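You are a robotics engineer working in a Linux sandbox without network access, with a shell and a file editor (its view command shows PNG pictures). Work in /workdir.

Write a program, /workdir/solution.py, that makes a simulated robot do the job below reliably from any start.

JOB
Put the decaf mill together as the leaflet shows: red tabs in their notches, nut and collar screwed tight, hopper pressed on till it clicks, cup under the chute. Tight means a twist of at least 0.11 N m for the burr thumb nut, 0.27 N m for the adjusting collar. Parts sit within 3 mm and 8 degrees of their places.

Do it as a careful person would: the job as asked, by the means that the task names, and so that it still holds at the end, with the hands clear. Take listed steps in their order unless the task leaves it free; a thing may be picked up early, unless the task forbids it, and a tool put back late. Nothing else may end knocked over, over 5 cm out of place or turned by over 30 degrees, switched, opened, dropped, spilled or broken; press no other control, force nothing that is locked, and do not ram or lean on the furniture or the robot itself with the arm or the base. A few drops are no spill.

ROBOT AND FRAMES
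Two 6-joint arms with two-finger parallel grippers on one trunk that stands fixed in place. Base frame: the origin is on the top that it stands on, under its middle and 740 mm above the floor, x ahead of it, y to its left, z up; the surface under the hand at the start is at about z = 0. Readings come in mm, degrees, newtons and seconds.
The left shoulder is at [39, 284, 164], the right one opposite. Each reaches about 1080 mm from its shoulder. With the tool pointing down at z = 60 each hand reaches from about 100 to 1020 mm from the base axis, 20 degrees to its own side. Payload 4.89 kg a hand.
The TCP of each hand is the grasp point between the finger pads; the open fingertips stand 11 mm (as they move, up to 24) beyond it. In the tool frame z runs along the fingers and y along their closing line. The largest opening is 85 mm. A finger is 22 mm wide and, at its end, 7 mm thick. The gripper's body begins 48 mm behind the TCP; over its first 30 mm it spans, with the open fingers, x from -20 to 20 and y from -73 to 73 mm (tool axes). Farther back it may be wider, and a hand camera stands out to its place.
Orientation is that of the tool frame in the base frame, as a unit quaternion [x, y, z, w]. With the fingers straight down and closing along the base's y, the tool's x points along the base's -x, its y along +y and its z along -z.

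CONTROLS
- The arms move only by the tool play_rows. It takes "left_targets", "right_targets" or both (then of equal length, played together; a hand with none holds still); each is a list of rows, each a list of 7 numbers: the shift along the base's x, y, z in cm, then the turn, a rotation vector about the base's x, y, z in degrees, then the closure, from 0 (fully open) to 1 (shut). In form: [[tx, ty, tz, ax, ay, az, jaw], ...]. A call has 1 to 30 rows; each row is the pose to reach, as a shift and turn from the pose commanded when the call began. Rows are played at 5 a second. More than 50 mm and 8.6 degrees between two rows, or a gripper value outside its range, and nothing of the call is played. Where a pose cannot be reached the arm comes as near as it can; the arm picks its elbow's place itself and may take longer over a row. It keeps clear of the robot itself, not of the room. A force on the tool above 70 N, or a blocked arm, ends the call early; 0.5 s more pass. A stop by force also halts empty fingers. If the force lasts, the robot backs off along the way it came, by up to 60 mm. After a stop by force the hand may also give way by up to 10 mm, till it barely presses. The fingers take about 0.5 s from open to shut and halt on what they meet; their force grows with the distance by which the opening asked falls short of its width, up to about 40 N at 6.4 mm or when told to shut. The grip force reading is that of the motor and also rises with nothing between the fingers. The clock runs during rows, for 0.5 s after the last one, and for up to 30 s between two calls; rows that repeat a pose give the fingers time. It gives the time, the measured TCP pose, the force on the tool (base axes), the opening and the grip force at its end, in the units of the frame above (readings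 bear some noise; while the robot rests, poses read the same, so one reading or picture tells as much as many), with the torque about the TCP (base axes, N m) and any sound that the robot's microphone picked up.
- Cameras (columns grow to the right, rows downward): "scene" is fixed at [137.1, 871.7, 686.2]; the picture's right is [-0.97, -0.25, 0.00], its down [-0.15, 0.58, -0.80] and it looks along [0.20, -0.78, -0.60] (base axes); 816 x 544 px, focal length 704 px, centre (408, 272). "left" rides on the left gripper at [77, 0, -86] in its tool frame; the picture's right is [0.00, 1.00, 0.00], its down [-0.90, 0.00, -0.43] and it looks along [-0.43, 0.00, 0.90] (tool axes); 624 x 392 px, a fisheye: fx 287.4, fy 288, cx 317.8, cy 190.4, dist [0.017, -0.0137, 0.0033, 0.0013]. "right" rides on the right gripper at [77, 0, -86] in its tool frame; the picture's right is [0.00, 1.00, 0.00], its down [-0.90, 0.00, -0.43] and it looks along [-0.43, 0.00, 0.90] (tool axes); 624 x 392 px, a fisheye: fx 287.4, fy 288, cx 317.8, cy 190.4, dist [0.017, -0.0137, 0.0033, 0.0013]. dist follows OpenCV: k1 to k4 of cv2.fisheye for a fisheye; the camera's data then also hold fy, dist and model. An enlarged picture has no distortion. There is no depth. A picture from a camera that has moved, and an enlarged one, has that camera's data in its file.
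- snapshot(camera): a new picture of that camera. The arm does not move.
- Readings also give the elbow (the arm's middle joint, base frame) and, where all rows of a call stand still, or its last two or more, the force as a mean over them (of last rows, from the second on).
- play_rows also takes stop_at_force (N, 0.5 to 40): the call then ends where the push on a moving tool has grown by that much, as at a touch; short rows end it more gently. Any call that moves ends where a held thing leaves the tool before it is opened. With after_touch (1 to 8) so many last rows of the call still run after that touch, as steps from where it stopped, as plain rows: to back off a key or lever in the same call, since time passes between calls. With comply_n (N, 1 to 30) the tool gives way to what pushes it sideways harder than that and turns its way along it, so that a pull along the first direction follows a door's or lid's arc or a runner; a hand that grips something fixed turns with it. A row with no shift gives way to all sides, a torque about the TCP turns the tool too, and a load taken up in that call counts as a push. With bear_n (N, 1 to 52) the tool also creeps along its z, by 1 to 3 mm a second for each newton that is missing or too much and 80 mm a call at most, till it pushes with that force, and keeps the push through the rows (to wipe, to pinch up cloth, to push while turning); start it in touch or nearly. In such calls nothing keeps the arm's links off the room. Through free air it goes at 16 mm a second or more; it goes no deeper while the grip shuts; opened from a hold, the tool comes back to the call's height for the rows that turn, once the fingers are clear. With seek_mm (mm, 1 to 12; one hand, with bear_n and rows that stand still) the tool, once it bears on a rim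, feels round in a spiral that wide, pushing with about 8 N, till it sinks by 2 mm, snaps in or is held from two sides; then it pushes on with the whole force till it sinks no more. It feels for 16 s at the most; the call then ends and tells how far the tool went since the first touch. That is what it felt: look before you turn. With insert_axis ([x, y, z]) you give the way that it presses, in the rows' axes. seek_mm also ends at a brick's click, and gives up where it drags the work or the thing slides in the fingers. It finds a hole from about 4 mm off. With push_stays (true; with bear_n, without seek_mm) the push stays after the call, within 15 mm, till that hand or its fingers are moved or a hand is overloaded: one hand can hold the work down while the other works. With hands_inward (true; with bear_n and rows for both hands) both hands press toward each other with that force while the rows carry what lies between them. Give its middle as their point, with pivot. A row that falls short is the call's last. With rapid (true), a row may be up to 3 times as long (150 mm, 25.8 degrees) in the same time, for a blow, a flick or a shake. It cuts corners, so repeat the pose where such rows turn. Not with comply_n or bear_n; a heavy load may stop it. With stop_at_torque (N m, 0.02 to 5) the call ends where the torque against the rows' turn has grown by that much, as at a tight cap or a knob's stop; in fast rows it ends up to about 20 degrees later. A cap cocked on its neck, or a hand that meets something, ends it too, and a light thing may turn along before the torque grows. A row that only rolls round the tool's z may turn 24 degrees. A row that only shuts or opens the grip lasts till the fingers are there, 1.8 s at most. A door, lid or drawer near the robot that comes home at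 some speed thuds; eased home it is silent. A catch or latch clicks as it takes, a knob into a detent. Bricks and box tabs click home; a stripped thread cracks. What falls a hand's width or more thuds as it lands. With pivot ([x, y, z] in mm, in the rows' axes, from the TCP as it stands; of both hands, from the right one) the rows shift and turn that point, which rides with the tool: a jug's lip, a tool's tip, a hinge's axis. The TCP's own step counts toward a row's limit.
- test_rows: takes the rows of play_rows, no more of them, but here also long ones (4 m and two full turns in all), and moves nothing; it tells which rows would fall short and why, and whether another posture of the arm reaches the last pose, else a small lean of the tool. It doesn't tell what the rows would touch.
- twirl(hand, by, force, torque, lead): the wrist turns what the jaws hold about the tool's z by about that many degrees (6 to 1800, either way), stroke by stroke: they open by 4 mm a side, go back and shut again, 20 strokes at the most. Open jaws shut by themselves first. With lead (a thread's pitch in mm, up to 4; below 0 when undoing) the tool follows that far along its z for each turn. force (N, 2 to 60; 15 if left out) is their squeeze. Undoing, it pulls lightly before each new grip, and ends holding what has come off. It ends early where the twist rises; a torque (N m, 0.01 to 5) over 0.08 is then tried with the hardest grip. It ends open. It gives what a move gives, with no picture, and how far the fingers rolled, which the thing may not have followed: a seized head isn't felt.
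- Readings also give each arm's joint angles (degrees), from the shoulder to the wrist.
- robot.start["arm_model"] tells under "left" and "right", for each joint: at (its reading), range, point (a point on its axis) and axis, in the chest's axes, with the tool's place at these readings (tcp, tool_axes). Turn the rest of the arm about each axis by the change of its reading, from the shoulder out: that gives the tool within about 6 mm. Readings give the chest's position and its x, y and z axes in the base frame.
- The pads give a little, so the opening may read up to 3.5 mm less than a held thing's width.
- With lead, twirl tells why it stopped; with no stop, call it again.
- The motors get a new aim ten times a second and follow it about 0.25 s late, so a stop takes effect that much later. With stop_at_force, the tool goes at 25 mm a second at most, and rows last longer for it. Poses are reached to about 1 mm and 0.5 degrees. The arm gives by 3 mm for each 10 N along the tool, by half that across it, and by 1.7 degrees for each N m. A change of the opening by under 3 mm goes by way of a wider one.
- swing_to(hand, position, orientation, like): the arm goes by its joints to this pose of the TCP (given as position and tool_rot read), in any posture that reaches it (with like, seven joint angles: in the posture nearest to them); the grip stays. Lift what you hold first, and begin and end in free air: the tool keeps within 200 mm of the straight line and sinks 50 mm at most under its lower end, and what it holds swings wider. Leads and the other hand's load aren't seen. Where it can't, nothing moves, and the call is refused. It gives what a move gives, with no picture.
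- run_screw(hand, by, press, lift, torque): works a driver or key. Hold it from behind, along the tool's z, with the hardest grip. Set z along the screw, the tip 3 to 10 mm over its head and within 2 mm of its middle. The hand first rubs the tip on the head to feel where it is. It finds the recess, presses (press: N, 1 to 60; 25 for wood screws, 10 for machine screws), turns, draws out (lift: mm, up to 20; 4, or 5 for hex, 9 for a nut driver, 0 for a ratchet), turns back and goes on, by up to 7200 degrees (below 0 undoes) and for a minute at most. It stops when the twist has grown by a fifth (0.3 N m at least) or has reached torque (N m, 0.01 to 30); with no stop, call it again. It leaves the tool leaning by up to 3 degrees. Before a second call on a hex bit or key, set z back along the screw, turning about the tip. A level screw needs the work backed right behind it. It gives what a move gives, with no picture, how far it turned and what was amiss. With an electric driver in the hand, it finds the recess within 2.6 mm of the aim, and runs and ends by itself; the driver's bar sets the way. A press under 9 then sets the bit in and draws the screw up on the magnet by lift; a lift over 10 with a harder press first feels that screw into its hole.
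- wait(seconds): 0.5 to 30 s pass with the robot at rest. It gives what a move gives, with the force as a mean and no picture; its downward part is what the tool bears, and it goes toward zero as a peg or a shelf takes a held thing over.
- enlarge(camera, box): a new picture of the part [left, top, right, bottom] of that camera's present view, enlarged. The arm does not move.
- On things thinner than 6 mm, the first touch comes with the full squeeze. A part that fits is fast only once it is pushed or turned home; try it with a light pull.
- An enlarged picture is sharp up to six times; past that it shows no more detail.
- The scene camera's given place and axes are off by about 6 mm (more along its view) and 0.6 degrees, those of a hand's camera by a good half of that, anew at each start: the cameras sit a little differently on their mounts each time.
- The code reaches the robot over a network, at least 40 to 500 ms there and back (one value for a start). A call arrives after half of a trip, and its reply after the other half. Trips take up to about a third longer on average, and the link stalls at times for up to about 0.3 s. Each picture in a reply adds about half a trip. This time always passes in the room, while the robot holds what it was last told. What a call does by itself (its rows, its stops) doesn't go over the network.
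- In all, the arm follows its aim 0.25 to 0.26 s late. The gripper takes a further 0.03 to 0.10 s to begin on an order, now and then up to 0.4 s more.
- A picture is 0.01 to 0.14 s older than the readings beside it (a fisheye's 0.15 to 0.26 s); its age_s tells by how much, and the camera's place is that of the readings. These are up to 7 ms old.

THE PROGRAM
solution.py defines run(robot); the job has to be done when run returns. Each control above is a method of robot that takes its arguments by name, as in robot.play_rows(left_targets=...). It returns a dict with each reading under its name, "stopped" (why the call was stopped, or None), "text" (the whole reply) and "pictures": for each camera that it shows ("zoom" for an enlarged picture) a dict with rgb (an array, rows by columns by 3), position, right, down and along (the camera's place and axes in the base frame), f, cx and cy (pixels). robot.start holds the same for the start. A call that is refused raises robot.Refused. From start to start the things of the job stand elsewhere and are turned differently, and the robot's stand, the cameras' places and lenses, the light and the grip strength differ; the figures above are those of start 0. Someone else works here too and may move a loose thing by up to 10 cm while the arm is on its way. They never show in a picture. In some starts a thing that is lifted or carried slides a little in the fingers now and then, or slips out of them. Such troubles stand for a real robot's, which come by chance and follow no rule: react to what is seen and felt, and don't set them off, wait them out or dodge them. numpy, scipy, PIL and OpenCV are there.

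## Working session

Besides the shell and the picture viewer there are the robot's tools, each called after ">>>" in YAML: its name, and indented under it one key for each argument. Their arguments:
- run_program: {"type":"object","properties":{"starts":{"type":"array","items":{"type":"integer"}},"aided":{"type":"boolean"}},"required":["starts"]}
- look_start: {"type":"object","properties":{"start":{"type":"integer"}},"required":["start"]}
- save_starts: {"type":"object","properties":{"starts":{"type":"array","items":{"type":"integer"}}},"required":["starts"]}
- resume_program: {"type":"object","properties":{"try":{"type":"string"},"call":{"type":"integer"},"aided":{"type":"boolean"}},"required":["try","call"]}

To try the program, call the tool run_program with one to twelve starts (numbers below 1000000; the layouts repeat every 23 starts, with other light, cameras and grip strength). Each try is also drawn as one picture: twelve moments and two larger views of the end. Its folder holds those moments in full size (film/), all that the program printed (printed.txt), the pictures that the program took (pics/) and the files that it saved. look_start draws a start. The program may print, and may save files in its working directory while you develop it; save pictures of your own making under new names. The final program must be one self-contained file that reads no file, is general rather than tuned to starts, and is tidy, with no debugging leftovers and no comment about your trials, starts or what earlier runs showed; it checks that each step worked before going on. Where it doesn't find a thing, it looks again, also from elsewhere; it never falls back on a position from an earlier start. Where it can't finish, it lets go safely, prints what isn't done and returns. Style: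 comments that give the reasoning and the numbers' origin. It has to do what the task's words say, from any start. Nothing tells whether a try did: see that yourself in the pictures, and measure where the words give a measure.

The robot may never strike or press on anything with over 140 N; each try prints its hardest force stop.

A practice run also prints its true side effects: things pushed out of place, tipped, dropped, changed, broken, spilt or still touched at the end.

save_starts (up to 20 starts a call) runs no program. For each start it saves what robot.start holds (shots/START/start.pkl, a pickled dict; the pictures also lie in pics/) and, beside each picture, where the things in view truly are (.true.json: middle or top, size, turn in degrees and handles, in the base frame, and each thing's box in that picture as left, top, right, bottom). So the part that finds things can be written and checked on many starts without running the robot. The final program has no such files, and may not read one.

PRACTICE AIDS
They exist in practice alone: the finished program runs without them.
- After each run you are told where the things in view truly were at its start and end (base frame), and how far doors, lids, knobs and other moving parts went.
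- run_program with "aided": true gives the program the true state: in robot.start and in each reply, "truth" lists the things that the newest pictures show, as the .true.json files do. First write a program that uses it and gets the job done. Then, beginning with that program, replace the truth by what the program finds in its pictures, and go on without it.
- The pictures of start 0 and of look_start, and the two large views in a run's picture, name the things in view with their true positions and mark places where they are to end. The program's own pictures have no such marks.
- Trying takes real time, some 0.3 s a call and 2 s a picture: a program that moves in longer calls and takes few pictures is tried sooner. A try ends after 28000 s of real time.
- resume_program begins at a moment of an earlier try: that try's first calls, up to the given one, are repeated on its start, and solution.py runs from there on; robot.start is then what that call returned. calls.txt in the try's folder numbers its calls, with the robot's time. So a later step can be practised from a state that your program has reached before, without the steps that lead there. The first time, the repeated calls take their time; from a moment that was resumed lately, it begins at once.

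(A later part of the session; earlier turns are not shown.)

```bash
cd /workdir; md5sum solution.py dev/solution_040.py; ls runs | tail -8; wc -l src/*; cat dev/build.sh
```

```text
59cf5d89225bd636297e73211c0393cb  solution.py
59cf5d89225bd636297e73211c0393cb  dev/solution_040.py
040_start2352
040_start2354
040_start2358
040_start2360
040_start2361
040_start2362
040_start2364
040_start2365
    10 src/0_header.py
   107 src/1_basics.py
   101 src/2a_shape.py
   102 src/2b_parts.py
   195 src/3_vision.py
   102 src/3b_search.py
   137 src/4_kinematics.py
   335 src/5_rig.py
   504 src/6_scene.py
   549 src/7_job.py
  2142 total
#!/bin/bash
cd /workdir; python3 - "$@" <<'P'
import glob,sys
fs=sorted(glob.glob('src/[0-7]*.py'))+sys.argv[1:]; t=[open(f).read().strip('\n') for f in fs]
open('solution.py','w').write(t[0]+'\n\n'+'\n\n\n'.join(t[1:]).replace('\n\n\n\n','\n\n\n')+'\n')
P
python3 -m py_compile solution.py
```

```bash
cd /workdir; cat src/6_scene.py
```

```text
# ---------------------------------------------------------------------------------------------
# The scene: where things are, and the looking that finds it out.
# ---------------------------------------------------------------------------------------------

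STANDING = 40  # degrees; on the edge of a board a part that stands leans by up to 30
EVERY_WAY = directions(range(0, 181, 10), 11)


def upright(yaw):
    """The tool pointing down, rolled by `yaw` about the vertical."""
    return turn(yaw * Z) @ DOWN


def corners(pose, box):
    return pose(list(itertools.product(*zip(*box))))


def any_way(part):
    """About how a part can come to rest on the table, in steps that move its ends by 12 mm at most."""
    return directions((0, 25, 70, 92, 115, 155, 180), min(700 / part.shape.span, 28))


def sharpened(pictures, part, pose, levels, bonus):
    """Score and pose of the best match within 6 mm and 30 degrees of a coarse one, on one of these levels."""
    near = [axis for axis in EVERY_WAY if angle(axis, pose.axis) < 31]
    places = np.vstack([grid(pose(part.middle) * [1, 1, 0] + level * Z, 6, 2) for level in levels])
    return best_places(pictures, part.shape, map(part.shape.resting, near), places, 1.5, bonus=bonus)[0]


class Scene:
    CRUISE = 95  # height of all travel: the tallest loose part, askew on a board, reaches 88
    MATCH = 0.42  # the least score that is worth a close look; a part in plain view has 0.6 to 1

    def __init__(self, rig):
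        self.rig = rig
        self.at = {}  # name: pose of the foot of each loose part
        self.fitted = []  # names of the parts that are in their places
        self.mill, self.leaflet, self.boards = None, None, []
        self.calibrated = set()
        self.table_tone = {}  # hand: the bare table as that camera sees it
        self.finds = []  # the places where searches ended
        self.first_look = []  # pictures of the table before anything was touched
        # Till the room has been seen, the hands go no lower and no farther ahead than they start.
        starts = np.array([rig.tool(hand).p for hand in HANDS])
        rig.floor = starts[:, 2].min() - 30
        rig.fence(starts[:, 0].max() + 70)

    # --- bookkeeping

    def note(self, name, pose):
        self.at[name] = pose
        self.rig.room[name] = [drum(pose, PARTS[name].shape.radius, PARTS[name].shape.height)]

    def forget(self, name):
        self.at.pop(name, None)
        self.rig.room.pop(name, None)

    def strike_out(self, name):
        """A part is about to leave its place: the first pictures will no longer tell how that looks."""
        for picture in self.first_look:
            picture.blank(self.at[name](PARTS[name].shape.hull))

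    def note_mill(self, pose):
        self.mill = Pose(pose.p * [1, 1, 0], turn(heading(pose.R[:, 0]) * Z))
        self.rig.room["mill"] = [Block(self.mill, *box) for box in (PLATE, BODY, CHUTE)]
        self.rig.room["stack"] = [drum(self.mill, 28, 136), drum(self.mill, 4, 167)] + [
            drum(self.place_of(name), PARTS[name].shape.radius, PARTS[name].shape.height) for name in self.fitted]

    def place_of(self, name):
        return self.mill @ Pose((HOLDER * (name == "cup"), 0, PARTS[name].seat))

    def top(self):
        return max([167] + [PARTS[name].seat + PARTS[name].shape.height for name in self.fitted])

    def slabs(self):
        """The flat things that a part can stand on, the table first."""
        return ([Block(Pose(), (-2000, -2000, -500), (2000, 2000, 0))]
                + [Block(board, *BOARD_BOX) for board in self.boards] + [Block(self.mill, *PLATE)])

    def solids(self):
        """The slabs, the mill's body, and each section of what stands on that."""
        bounds = [(*np.min(section, axis=0), *np.max(section, axis=0)) for section in mill_shape(self.fitted).sections]
        return self.slabs() + [Block(self.mill, *BODY)] + [drum(self.mill, radius, top, foot, bore)
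                                                           for bore, foot, radius, top in bounds]

    def on_ground(self, places):
        """The places, each at the height of what lies under it."""
        level = places * [1, 1, 0]
        heights = [np.where(slab.distance(level + Z) < 0, 2 * slab.half[2], 0) for slab in self.slabs()[1:]]
        return level + np.max(heights, axis=0)[:, None] * Z

    # --- the whole table

    def overview(self, shift):
        """Eight pictures that cover the table from the robot's feet to the wall, most of it from
        two sides; the robot itself is blanked in them."""
        rig, pictures = self.rig, []
        ball = unit(corners(Pose(), ((-1, -1, -1), (1, 1, 1))).tolist() + [*np.eye(3), *-np.eye(3)])
        for hand, x, pitch in (("left", 440, -5), ("right", 440, -5), ("right", 300, 20), ("left", 300, 20)):
            rig.open_wide(hand)
            rig.travel(hand, Pose(np.add((x, 170, 380), shift) * MIRROR[hand], turn(pitch * Y) @ DOWN))
            for left in (98, 298):
                picture = rig.enlarge(hand, (left, 0, left + 240, 240))
                for block in MAST[:3] + FEET:
                    picture.blank(corners(block.local.inverse(), block.half * [[-0.8, -0.8, -1], [0.8, 0.8, 1]]))
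                for box in finger_boxes(picture.gap):
                    picture.blank(corners(picture.tool, box))
                for arm in HANDS:
                    centres, radii, link = arm_balls(arm, rig.joints(arm), hand_balls(85))
                    for centre, radius in itertools.compress(zip(centres[0], radii), (link < 3) | (arm != hand)):
                        picture.blank(centre + 0.9 * radius * ball)
                pictures.append(picture)
        return pictures

    def survey(self, shift, wanted, fallen):
        """Find all that there is; gives the poses that the wanted part may have, the likeliest first."""
        pictures = self.overview(shift)
        if not (self.find_leaflet(pictures) and self.find_mill(pictures, (330, 0, 0), (300, 420))):
            return []
        self.find_boards(pictures)
        for hand in HANDS:
            if hand not in self.calibrated:
                self.calibrate(hand)
        self.first_look = self.first_look or pictures
        return self.find_parts(pictures, wanted, fallen or any(shift), self.first_look if fallen else [])

    def chances(self, name, fallen, at_mill):
        """Poses that a part may have, the likeliest first, looking from ever new places.

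        One that has `fallen` may lie any way up; one lost `at_mill` is first sought on the mill."""
        last_seen = [self.at[name]] if name in self.at else []
        if at_mill and not last_seen:
            yield from self.find_on_mill(name)
        for shift in ((0, 0, 0), (-40, 90, 20), (-60, -80, 40)):
            found = self.survey(shift, name, fallen)
            if self.mill:
                yield from last_seen * (not any(shift)) + found
                yield from self.find_on_mill(name)

    def seek(self, name, fallen, at_mill):
        """Look over the table afresh and find a part, checking each chance from close by.

        Where two finds in a row have led to nothing, something else may look like it: that
        place is passed over for once."""
        doubted = len(self.finds) > 1 and norm(self.finds[-1] - self.finds[-2]) < 8
        passed, self.finds = (self.finds[-1:], []) if doubted else ([], self.finds)
        for pose in self.chances(name, fallen, at_mill):
            self.note(name, pose)
            with contextlib.suppress(Trouble):
                self.examine(HANDS[int(pose.p[1] < 0)], name)
                if all(norm(self.at[name].p - place) > 8 for place in passed):
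                    self.finds.append(self.at[name].p)
                    return
            self.forget(name)
        missing = "leaflet" if self.leaflet is None else "mill" if self.mill is None else PARTS[name].title
        raise Unseen(f"the {missing} is nowhere to be seen")

    def find_leaflet(self, pictures):
        places = grid((480, 100, 0), (220, 400), 8)
        score, pose = best_places(pictures, LEAFLET, spun(range(-12, 13, 3)), places, 5)[0]
        if score > 0.35:
            self.leaflet = pose
            self.rig.room["leaflet"] = [Block(pose @ FACE, *FACE_BOX)]
            self.rig.fence(pose.p[0] + 205)  # the easel is 195 deep, and the wall is behind it
        return self.leaflet is not None

    def find_mill(self, pictures, middle, reach):
        """The round seat gives the place, whichever way the mill is turned; its outline the turn."""
        whole = mill_shape(self.fitted, outline=True)
        spots = best_places(pictures, mill_shape(self.fitted), [Pose()], grid(middle, reach, 4), 2.5, count=2)
        score, pose = max((best_places(pictures, whole, spun(range(0, 360, 5)), grid(spot.p, 4, 4), 3)[0]
                           for _, spot in spots), key=lambda match: match[0])
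        if score < 0.33:
            return False
        pose = fit(pictures, whole, pose, [5, 5, 0.1, 0.01, 0.01, 4], (4, 2, 1)).pose
        # Unless it has been moved, its place is better known from close by.
        if self.mill is None or max(norm(pose(x * X) - self.mill(x * X)) for x in (0, HOLDER)) > 6:
            self.note_mill(pose)
        self.rig.floor = self.CRUISE
        return True

    def find_boards(self, pictures):
        matches = best_places(pictures, BOARD, spun(range(-12, 13, 3)), grid((330, 0, 0), (240, 440), 8), 5, 2, 180)
        self.boards = [fit(pictures, BOARD, pose, [8, 8, 0.1, 0.01, 0.01, 3], (8, 4, 2)).pose
                       for score, pose in matches if score > 0.45]

    def likeness(self, pictures, name, points):
        """How far (0 to 0.6) the pictures show the part's colour, for each of several sets of points."""
        part, total, seen = PARTS[name], 0, 0.3
        for picture in pictures:
            pixels = picture.project(points)[0]
            shown = sample(picture.open, pixels) * np.all((pixels > 0) & (pixels < picture.size), axis=-1)
            off = (tone(sample(picture.rgb, pixels)) - self.table_tone[picture.hand] - part.tone) / part.tone_spread
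            total += np.mean(shown * np.exp(-0.5 * np.sum(off ** 2, axis=-1)), axis=-1)
            seen += shown.mean(axis=-1)
        return 0.6 * total / seen

    def find_parts(self, pictures, wanted, lying, before):
        """Note where the loose parts stand; the wanted one may also be `lying`.

        Among so many attitudes some always fit a corner of the mill or of a board, so edges and
        colours that are also in pictures from `before` its fall do not count."""
        for picture in pictures:
            picture.blank(corners(self.leaflet @ FACE, ((0, -210, 0), (305, 210, 0))))
            for box in (BODY, CHUTE, ((-30, -30, 125), (30, 30, self.top() - 20))):
                picture.blank(corners(self.mill, box))
        places = self.on_ground(grid((358, 0, 0), (428, 660), 4))
        places = places[places[:, 0] < self.leaflet.p[0] + 245]  # the easel and the strip of table behind it
        fixtures = MAST + FEET + self.rig.room["leaflet"] + [Block(self.mill, *BODY)]
        places = places[np.min([block.distance(places + Z) for block in fixtures], axis=0) > 0]
        bare = places[places[:, 2] == 0][::7]
        for hand in HANDS:
            self.table_tone[hand] = np.median(np.vstack([
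                tone(picture.colours(bare[picture.shows(bare) & (sample(picture.open, picture.project(bare)[0]) > 0)]))
                for picture in pictures if picture.hand == hand]), axis=0)
        matches = [match for name in PARTS if name not in self.fitted
                   for match in self.matches(pictures, name, [Z], places)]
        huddled = []
        if lying:  # a small part can then look like a piece of a larger one: such matches come last
            self.allot([match for match in matches if match[0] != wanted])
            apart = np.full(len(places), True)
            for name, pose in self.at.items():
                apart &= (np.linalg.norm((places - pose(PARTS[name].middle))[:, :2], axis=1)
                          > PARTS[name].shape.radius + 0.7 * PARTS[wanted].shape.radius)
            matches += self.matches(pictures, wanted, any_way(PARTS[wanted]), places[apart], before)
            if before and not apart.all():
                huddled = [max(self.matches(pictures, wanted, any_way(PARTS[wanted]), places[~apart], before),
                               key=lambda match: match[1])]
        for picture in self.first_look:
            picture.shed()
        return ([pose for name, pose in self.allot(matches) if name == wanted][:5]
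                + [pose for _, score, pose in huddled if score > self.MATCH])

    def matches(self, pictures, name, axes, places, before=()):
        """A part's name, score and pose for its four best matches with its axis about one of these ways."""
        part = PARTS[name]

        def bonus(R, spots):  # its colour says little where the ground round it has that colour too
            around = (spots[:, None] + R @ part.middle) * [1, 1, 0] + circle(part.shape.span + 5, 0, 10)
            skins = spots[:, None] + part.skin @ R.T
            usual = np.maximum(self.likeness(pictures, name, around) / 2, self.likeness(before, name, skins))
            return self.likeness(pictures, name, skins) - usual - np.maximum(scan(before, part.shape, R, spots, 2), 0)

        for _, pose in best_places(pictures, part.shape, map(part.shape.resting, axes), places, 2.5, 4, 30, bonus):
            level, board = self.on_ground(pose(part.middle)[None])[0, 2], BOARD_BOX[1][2]
            yield name, *sharpened(pictures, part, pose, (max(level - board, 0), max(level, board)), bonus)

    def allot(self, matches):
        """Note each part at its best match. The surest go first, and no two parts can be in one place,
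        but for a small one within a large one. Gives the names and poses of all that remain possible."""
        possible = []
        for name in PARTS:
            self.forget(name)
        for name, score, pose in sorted(matches, key=lambda match: -match[1]):
            rivals = list(self.at.items()) + [match for match in possible if match[0] == name]
            taken = any(norm((pose(PARTS[name].middle) - place(PARTS[rival].middle))[:2])
                        < 0.7 * (PARTS[name].shape.radius + PARTS[rival].shape.radius)
                        for rival, place in rivals if PARTS[rival].shape.radius > 0.6 * PARTS[name].shape.radius)
            if score > self.MATCH and not taken:
                possible.append((name, pose))
                if name not in self.at:
                    self.note(name, pose)
        return possible

    # --- close looks

    def viewpoints(self, hand, points, distances, pitches, ignore, off_axis=()):
        """Tool poses that the arm can take to see the points, each with the share in plain view."""
        rig = self.rig
        views = [rig.aiming(hand, points.mean(axis=0), upright(yaw) @ turn(pitch * Y), distance, *off_axis)
< truncated lines 272-277 >
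....p) for view in views])[:, None]
        hidden = [hidden_by([(-block.half, block.half)], block.local(points + 0 * eyes), block.local(eyes))
                  for block in blocks]
        return views, 1 - np.any(hidden, axis=0).mean(axis=1)

    def pictures_of(self, hand, points, radius, ignore, pitches=(0, -18)):
        """One close picture after the other, each from a new side."""
        rig, middle, rays = self.rig, points.mean(axis=0), []
        rig.open_wide(hand)
        views, plain = self.viewpoints(hand, points, (180, 215, 250, 300), pitches, ignore)
        eyes = np.array([view(rig.camera[hand].p) for view in views]) - middle
        while True:
            novelty = [min([45] + [angle(eye, ray) for ray in rays]) / 45 for eye in eyes]
            best = np.argmax(3 * plain + 2 * np.array(novelty) - np.linalg.norm(eyes, axis=1) / 150
                             - rig.effort(hand, views) / 250)
            rig.travel(hand, views[best])
            rays.append(eyes[best])
            yield rig.photo(hand, middle, radius)

    def calibrate(self, hand):
        """Find a camera's true mount: the one with which views of the seat agree. They are taken
        from all sides, from near and far, and with the seat in the middle or far off to a side."""
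        rig, shape, fits = self.rig, mill_shape(), []
        point = self.mill(148 * Z)
        rig.open_wide(hand)
        for roll, pitch, distance, *off_axis in ((0, 25, 340), (0, 0, 150), (100, 5, 270, 12, 30), (100, 0, 190),
                                                 (0, -20, 190), (-100, 0, 190), (-100, 5, 270, 12, -30)):
            views = self.viewpoints(hand, point[None], (distance, distance + 50), (pitch,), ("stack",), off_axis)[0]
            rig.travel(hand, min(views, key=lambda view: abs(joints_for(hand, view)[5] - roll) + view.p[2] / 2))
            picture = rig.photo(hand, point, 42)
            # A picture alone puts the seat somewhere within the errors of the mount, most of all in depth.
            across, ray = grid((0, 0, 0), 15, 1.2) @ picture.eye.R.T, unit(point - picture.eye.p)
            rough = [best_places([picture], shape, [self.mill], across + depth * ray, 1)[0][1]
                     for depth in range(-18, 19, 6)]
            fits.append(max((fit([picture], shape, pose, [5, 5, 5, 0.01, 0.01, 2], (1.5, 1, 0.6)) for pose in rough),
                            key=lambda found: found.merit))
        matches, pose = [found.matches[0].settled(found.pose) for found in fits if found.support > 0.4], self.mill
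        if len(matches) < 5:
            raise Trouble(f"the {hand} camera does not see the mill where it was")
        for _ in range(4):
            pose = improve(matches, pose, self.mill, [10, 10, 0.3, 0.01, 0.01, 2], 0.2, with_mount=True)
        found = fit([match.picture for match in matches], shape, pose, [2, 2, 1, 0.01, 0.01, 3], (1, 0.6))
        if found.support < 0.4:
            rig.mounts[hand] = Pose()
            raise Trouble(f"the {hand} camera's views of the mill do not agree")
        self.note_mill(found.pose)
        self.calibrated.add(hand)

    def covers(self, pose):
        """What may hide a loose part at this pose: the mill, if the part is on it."""
        on_mill = pose.p[2] > 100 or norm((pose.p - self.place_of("cup").p)[:2]) < 45
        return [(mill_shape(self.fitted), self.mill)] if on_mill else []

    def believable(self, name, found):
        """Whether a fit has the part's colour, and rests on something without being sunk into it."""
        part, pose = PARTS[name], found.pose
        hull = pose(part.shape.hull)
        ground = min(block.distance(hull).min() for block in self.slabs() + [Block(self.mill, *BODY)])
        if ground < -5 or min(block.distance(pose(part.middle)) for block in MAST + FEET) < 3:
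            return False
        rest = min(block.distance(hull).min()
                   for thing, blocks in self.rig.room.items() if thing != name for block in blocks)
        likeness = self.likeness([match.picture for match in found.matches], name, pose(part.skin))
        shaded = norm((pose.p - self.mill.p)[:2]) < 20 and part.tone[1] < 0  # within the mill's seat, greys mislead
        # The fainter a part's edges are, the more its colour has to tell.
        return min(ground, rest) < 11 and (shaded or likeness * part.shape.clear > 0.028)

    def accept(self, name, found):
        """Take a fit of a loose part as its place, if the pictures bear it out."""
        part, pose = PARTS[name], found.pose
        if found.support < 1.2 * part.shape.clear or not self.believable(name, found):
            self.forget(name)
            raise Trouble(f"the {part.title} is not where it was")
        if name == "seal" and pose.axis[2] < 0:  # it is the same both ways up
            pose = pose.turned(turn(180 * pose.R[:, 0]), pose(part.middle))
        if angle(pose.axis, Z) < 3.5:  # nothing here rests at so small a slant: it stands flat
            pose = pose.turned(swing(pose.axis, Z), pose(part.middle))
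            level = min((0, BOARD_BOX[1][2], PLATE[1][2]), key=lambda z: abs(z - pose.p[2]))
            pose = pose.shifted(Z * (level - pose.p[2]) * (abs(level - pose.p[2]) < 3))
        self.note(name, pose)
        self.rig.fence(max(self.rig.wall, pose(part.shape.hull)[:, 0].max()))  # the wall can only be behind it

    def rough_poses(self, pictures, name, guess):
        """The best matches of a part near a guess, which may be the wrong way up and some 20 mm off."""
        part = PARTS[name]
        low = guess.p[2] - part.shape.resting(guess.axis).p[2]
        slack = min(part.shape.span / 20, 1.2)  # blurred more, a small part's edges drown in its glints
        local = grid(guess(part.middle) * [1, 1, 0], 8 + part.shape.span / 3, 1.5 * slack)
        places = np.vstack([local + z * Z for z in ((0, 7) if low < 11 else (low - 4, low, low + 4))])
        found = best_places(pictures, part.shape, map(part.shape.resting, EVERY_WAY), places, slack,
                            6 * len(pictures) - 6, 7)
        return [guess] + [pose for _, pose in found]

    def best_fit(self, pictures, name, poses):
        """The best close fit from these poses. A part's widest band looks the same both ways up, so
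        the best one is also tried turned over about that."""
        part = PARTS[name]
        found = max((pin_down(pictures, part.shape, pose, self.covers(pose)) for pose in poses),
                    key=lambda match: match.merit)
        flipped = found.pose.turned(turn(180 * found.pose.R[:, 0]), found.pose(part.waist))
        return max(found, pin_down(pictures, part.shape, flipped, self.covers(flipped)), key=lambda match: match.merit)

    def examine(self, hand, name):
        """Two close pictures of a loose part give its place and its attitude; the ring may take
        more, till a tab shows. Gives the pictures."""
        part, guess = PARTS[name], self.at[name]
        # If it lies the other way round than it seems to, it reaches out on the other side of its waist.
        field = part.shape.span + 16 + norm(part.waist - part.middle) * (angle(guess.axis, Z) > STANDING)
        source = self.pictures_of(hand, guess(part.skin + Z), field, (name, "stack"),
                                  (-18,) if name == "ring" else (0, -18))
        pictures = [next(source)]
        for _ in range(3):  # a chance likeness does not last from other sides, and a true one grows
            pictures.append(next(source))
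            found = self.best_fit(pictures, name, self.rough_poses(pictures, name, guess))
            if not 0.9 < found.support / part.shape.clear < 1.4:
                break
        self.accept(name, found)
        while name == "ring" and angle(self.at[name].axis, Z) < STANDING:
            turned = with_tabs_seen(pictures, self.at[name])
            if turned:
                self.note(name, turned)
                break
            if len(pictures) == 5:
                raise Trouble("the ring's red tabs do not show")
            pictures.append(next(source))
        return pictures

    def confirm(self, hand, name, pictures):
        """A last picture from just over the part: it must still be there, and is measured better."""
        part, pose = PARTS[name], self.at[name]
        picture = self.rig.photo(hand, pose(part.middle), part.shape.span + 8)
        found = fit([picture], part.shape, pose, [1, 1, 1, 2, 2, 0.01], (1.5, 1, 0.6), self.covers(pose))
        if found.support >= part.shape.clear:
            found = fit(pictures + [picture], part.shape, pose, [2, 2, 2, 4, 4, 0.01], (1.2, 0.6), self.covers(pose))
        self.accept(name, found)

    def look_at_mill(self, hand):
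        """Measure the mill again with the camera of the hand that is to work on it, as the two
        arms' readings differ by a millimetre. The wide picture gives its turn."""
        rig, seat = self.rig, mill_shape(self.fitted)
        pictures = [rig.photo(hand, self.mill(145 * Z), 45), rig.photo(hand, self.mill((35, 0, 50)), 130)]
        covers = [(PARTS[rig.held[hand][0]].shape, rig.tool(hand) @ rig.held[hand][1])]
        # Its many circles match in several places a millimetre or two apart, so try more than one.
        rough = [self.mill] + [pose for _, pose in
                               best_places(pictures[:1], seat, [self.mill], grid((0, 0, 0), 9, 0.7), 0.6, 3, 1.3)]
        found = max((fit(pictures[:1], seat, pose, [1, 1, 0.1, 0.01, 0.01, 0.01], (1, 0.6), covers) for pose in rough),
                    key=lambda match: match.support)
        if found.support < 0.3:
            raise Trouble("the mill is not where it was")
        turns = [fit(pictures[1:], OUTLINE, found.pose @ turned, [0.01] * 5 + [3], (3, 1.5, 0.8), covers)
                 for turned in spun((0, -3, 3, -7, 7))]
        best = max(turns, key=lambda match: match.support)
        self.note_mill(best.pose if best.support > 0.25 else found.pose)

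    def look_at_holder(self, hand):
        """Measure the cup's place by the plate's edges round it, looking past the cup in the hand."""
        rig, place = self.rig, self.place_of("cup")
        points = place([(x, y, 2) for x in (0, 23, 46) for y in (-54, 0, 54)])
        views, plain = self.viewpoints(hand, points, (210, 250, 300), range(-30, 31, 15), (), (20,))
        heights = np.array([view.p[2] for view in views])
        tilts = np.array([angle((view @ rig.held[hand][1]).axis, Z) for view in views])
        rig.travel(hand, views[np.argmax(6 * plain - heights / 150 - tilts / 30 - rig.effort(hand, views) / 300)])
        picture = rig.photo(hand, place(10 * X), 80)
        covers = [(mill_shape(self.fitted), self.mill), (PARTS["cup"].shape, picture.tool @ rig.held[hand][1])]
        rough = best_places([picture], APRON, [place @ turned for turned in spun(range(-4, 5))],
                            grid((0, 0, 0), 8, 1), 1)[0][1]
        found = fit([picture], APRON, rough, [2, 2, 0.1, 0.01, 0.01, 1], (1.6, 1, 0.7), covers)
        if found.support < 0.3:
            raise Trouble("the mill is not where it was")
        self.note_mill(found.pose @ Pose(-HOLDER * X))

    def inspect(self, hand, name):
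        """Look from aside at a part that has been let go of: does it sit in its place?

        Its height has been felt already; this shows that the fingers left it there. The mill may
        have been nudged meanwhile, so the part is judged against the mill in the same picture."""
        part, place = PARTS[name], self.place_of(name)
        picture = next(self.pictures_of(hand, place(part.skin + Z * part.middle), part.shape.span + 16,
                                        ("stack", name), (-12,)))
        stack, mill = mill_shape(self.fitted, outline=name == "cup"), self.mill
        if name != "cup":
            mill = best_places([picture], mill_shape(self.fitted + [name]), [mill], grid((0, 0, 0), 4, 0.8), 0.7)[0][1]
        nudged = mill @ self.mill.inverse() @ place
        found = fit([picture], part.shape, nudged, [0.7, 0.7, 1, 2, 2, 0.01], covers=[(stack, mill)])
        off = min(norm(found.pose.p - pose.p) for pose in (place, nudged))
        if name == "cup" and place.inverse()(found.pose.p)[0] > 1.6:  # out of the ridge's open side
            return False
        return found.support > 0.9 * part.shape.clear and off < 2.6 and angle(found.pose.axis, Z) < 6

    def find_on_mill(self, name):
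        """Look for a part on top of the mill, or for the cup on its plate; gives the poses that it may have."""
        part, place = PARTS[name], self.place_of(name)
        hand = HANDS[int(place.p[1] < 0)]
        source = self.pictures_of(hand, place(circle(30, 15, 10)), part.shape.span + 45, ("stack", name))
        pictures = [next(source), next(source)]
        heights = np.arange(part.seat, part.entry + 6, 4)
        centred = np.vstack([grid(place.p * [1, 1, 0] + z * Z, 12, 2) for z in heights])
        astray = np.vstack([grid(place.p * [1, 1, 0] + z * Z, 48, 3)
                            for z in np.arange(min(125, part.seat), part.entry, 6)])
        rough = []

        def bonus(R, spots):
            return self.likeness(pictures, name, spots[:, None] + part.skin @ R.T)

        for axes, places in ((directions((0, 10, 20, 30), 11), centred), (directions(range(0, 181, 20), 20), astray)):
            for _, pose in best_places(pictures, part.shape, map(part.shape.resting, axes), places, 2, 3, 10, bonus):
                level = pose.p[2] - part.shape.resting(pose.axis).p[2]
                rough += [pose, sharpened(pictures, part, pose, level + np.arange(-4, 5, 2), bonus)[1]]
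        found = self.best_fit(pictures, name, rough)
        return [found.pose] if found.support > part.shape.clear and self.believable(name, found) else []


def with_tabs_seen(pictures, ring):
    """The ring's pose, turned so that its red tabs lie on its y axis; None if no picture shows one."""
    radius, height, width = TAB
    best = (0, 0)
    for picture in pictures:
        points = ring(circle(radius, height, 360))
        facing = np.sum(unit(picture.eye.p - points) * (circle(1, 0, 360) @ ring.R.T), axis=1)
        # Wood is warm too, but only on a tab does red stand far above green: by 0.4 to 0.8 here.
        red = np.max(np.log(picture.colours([points, points - 1.5 * ring.axis]) + 25) @ [1, -1.6, 0.6], axis=0)
        red = np.clip((red - np.median(red) - 0.12) / 0.12, 0, 1) * (facing > 0.12) * picture.shows(points)
        share = np.mean([np.roll(red, k) for k in range(-(width // 2), width // 2 + 1)], axis=0)
        middle = share.argmax()
        near = wrap(np.arange(360) - middle)
        if share[middle] > 0.7:  # of those that show a tab, the most frontal picture is the truest
            best = max(best, (facing[middle], middle + np.average(near, weights=red * (np.abs(near) < width))))
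    return ring @ Pose(R=turn(wrap(best[1] - 90, 180) * Z)) if best[0] else None
```

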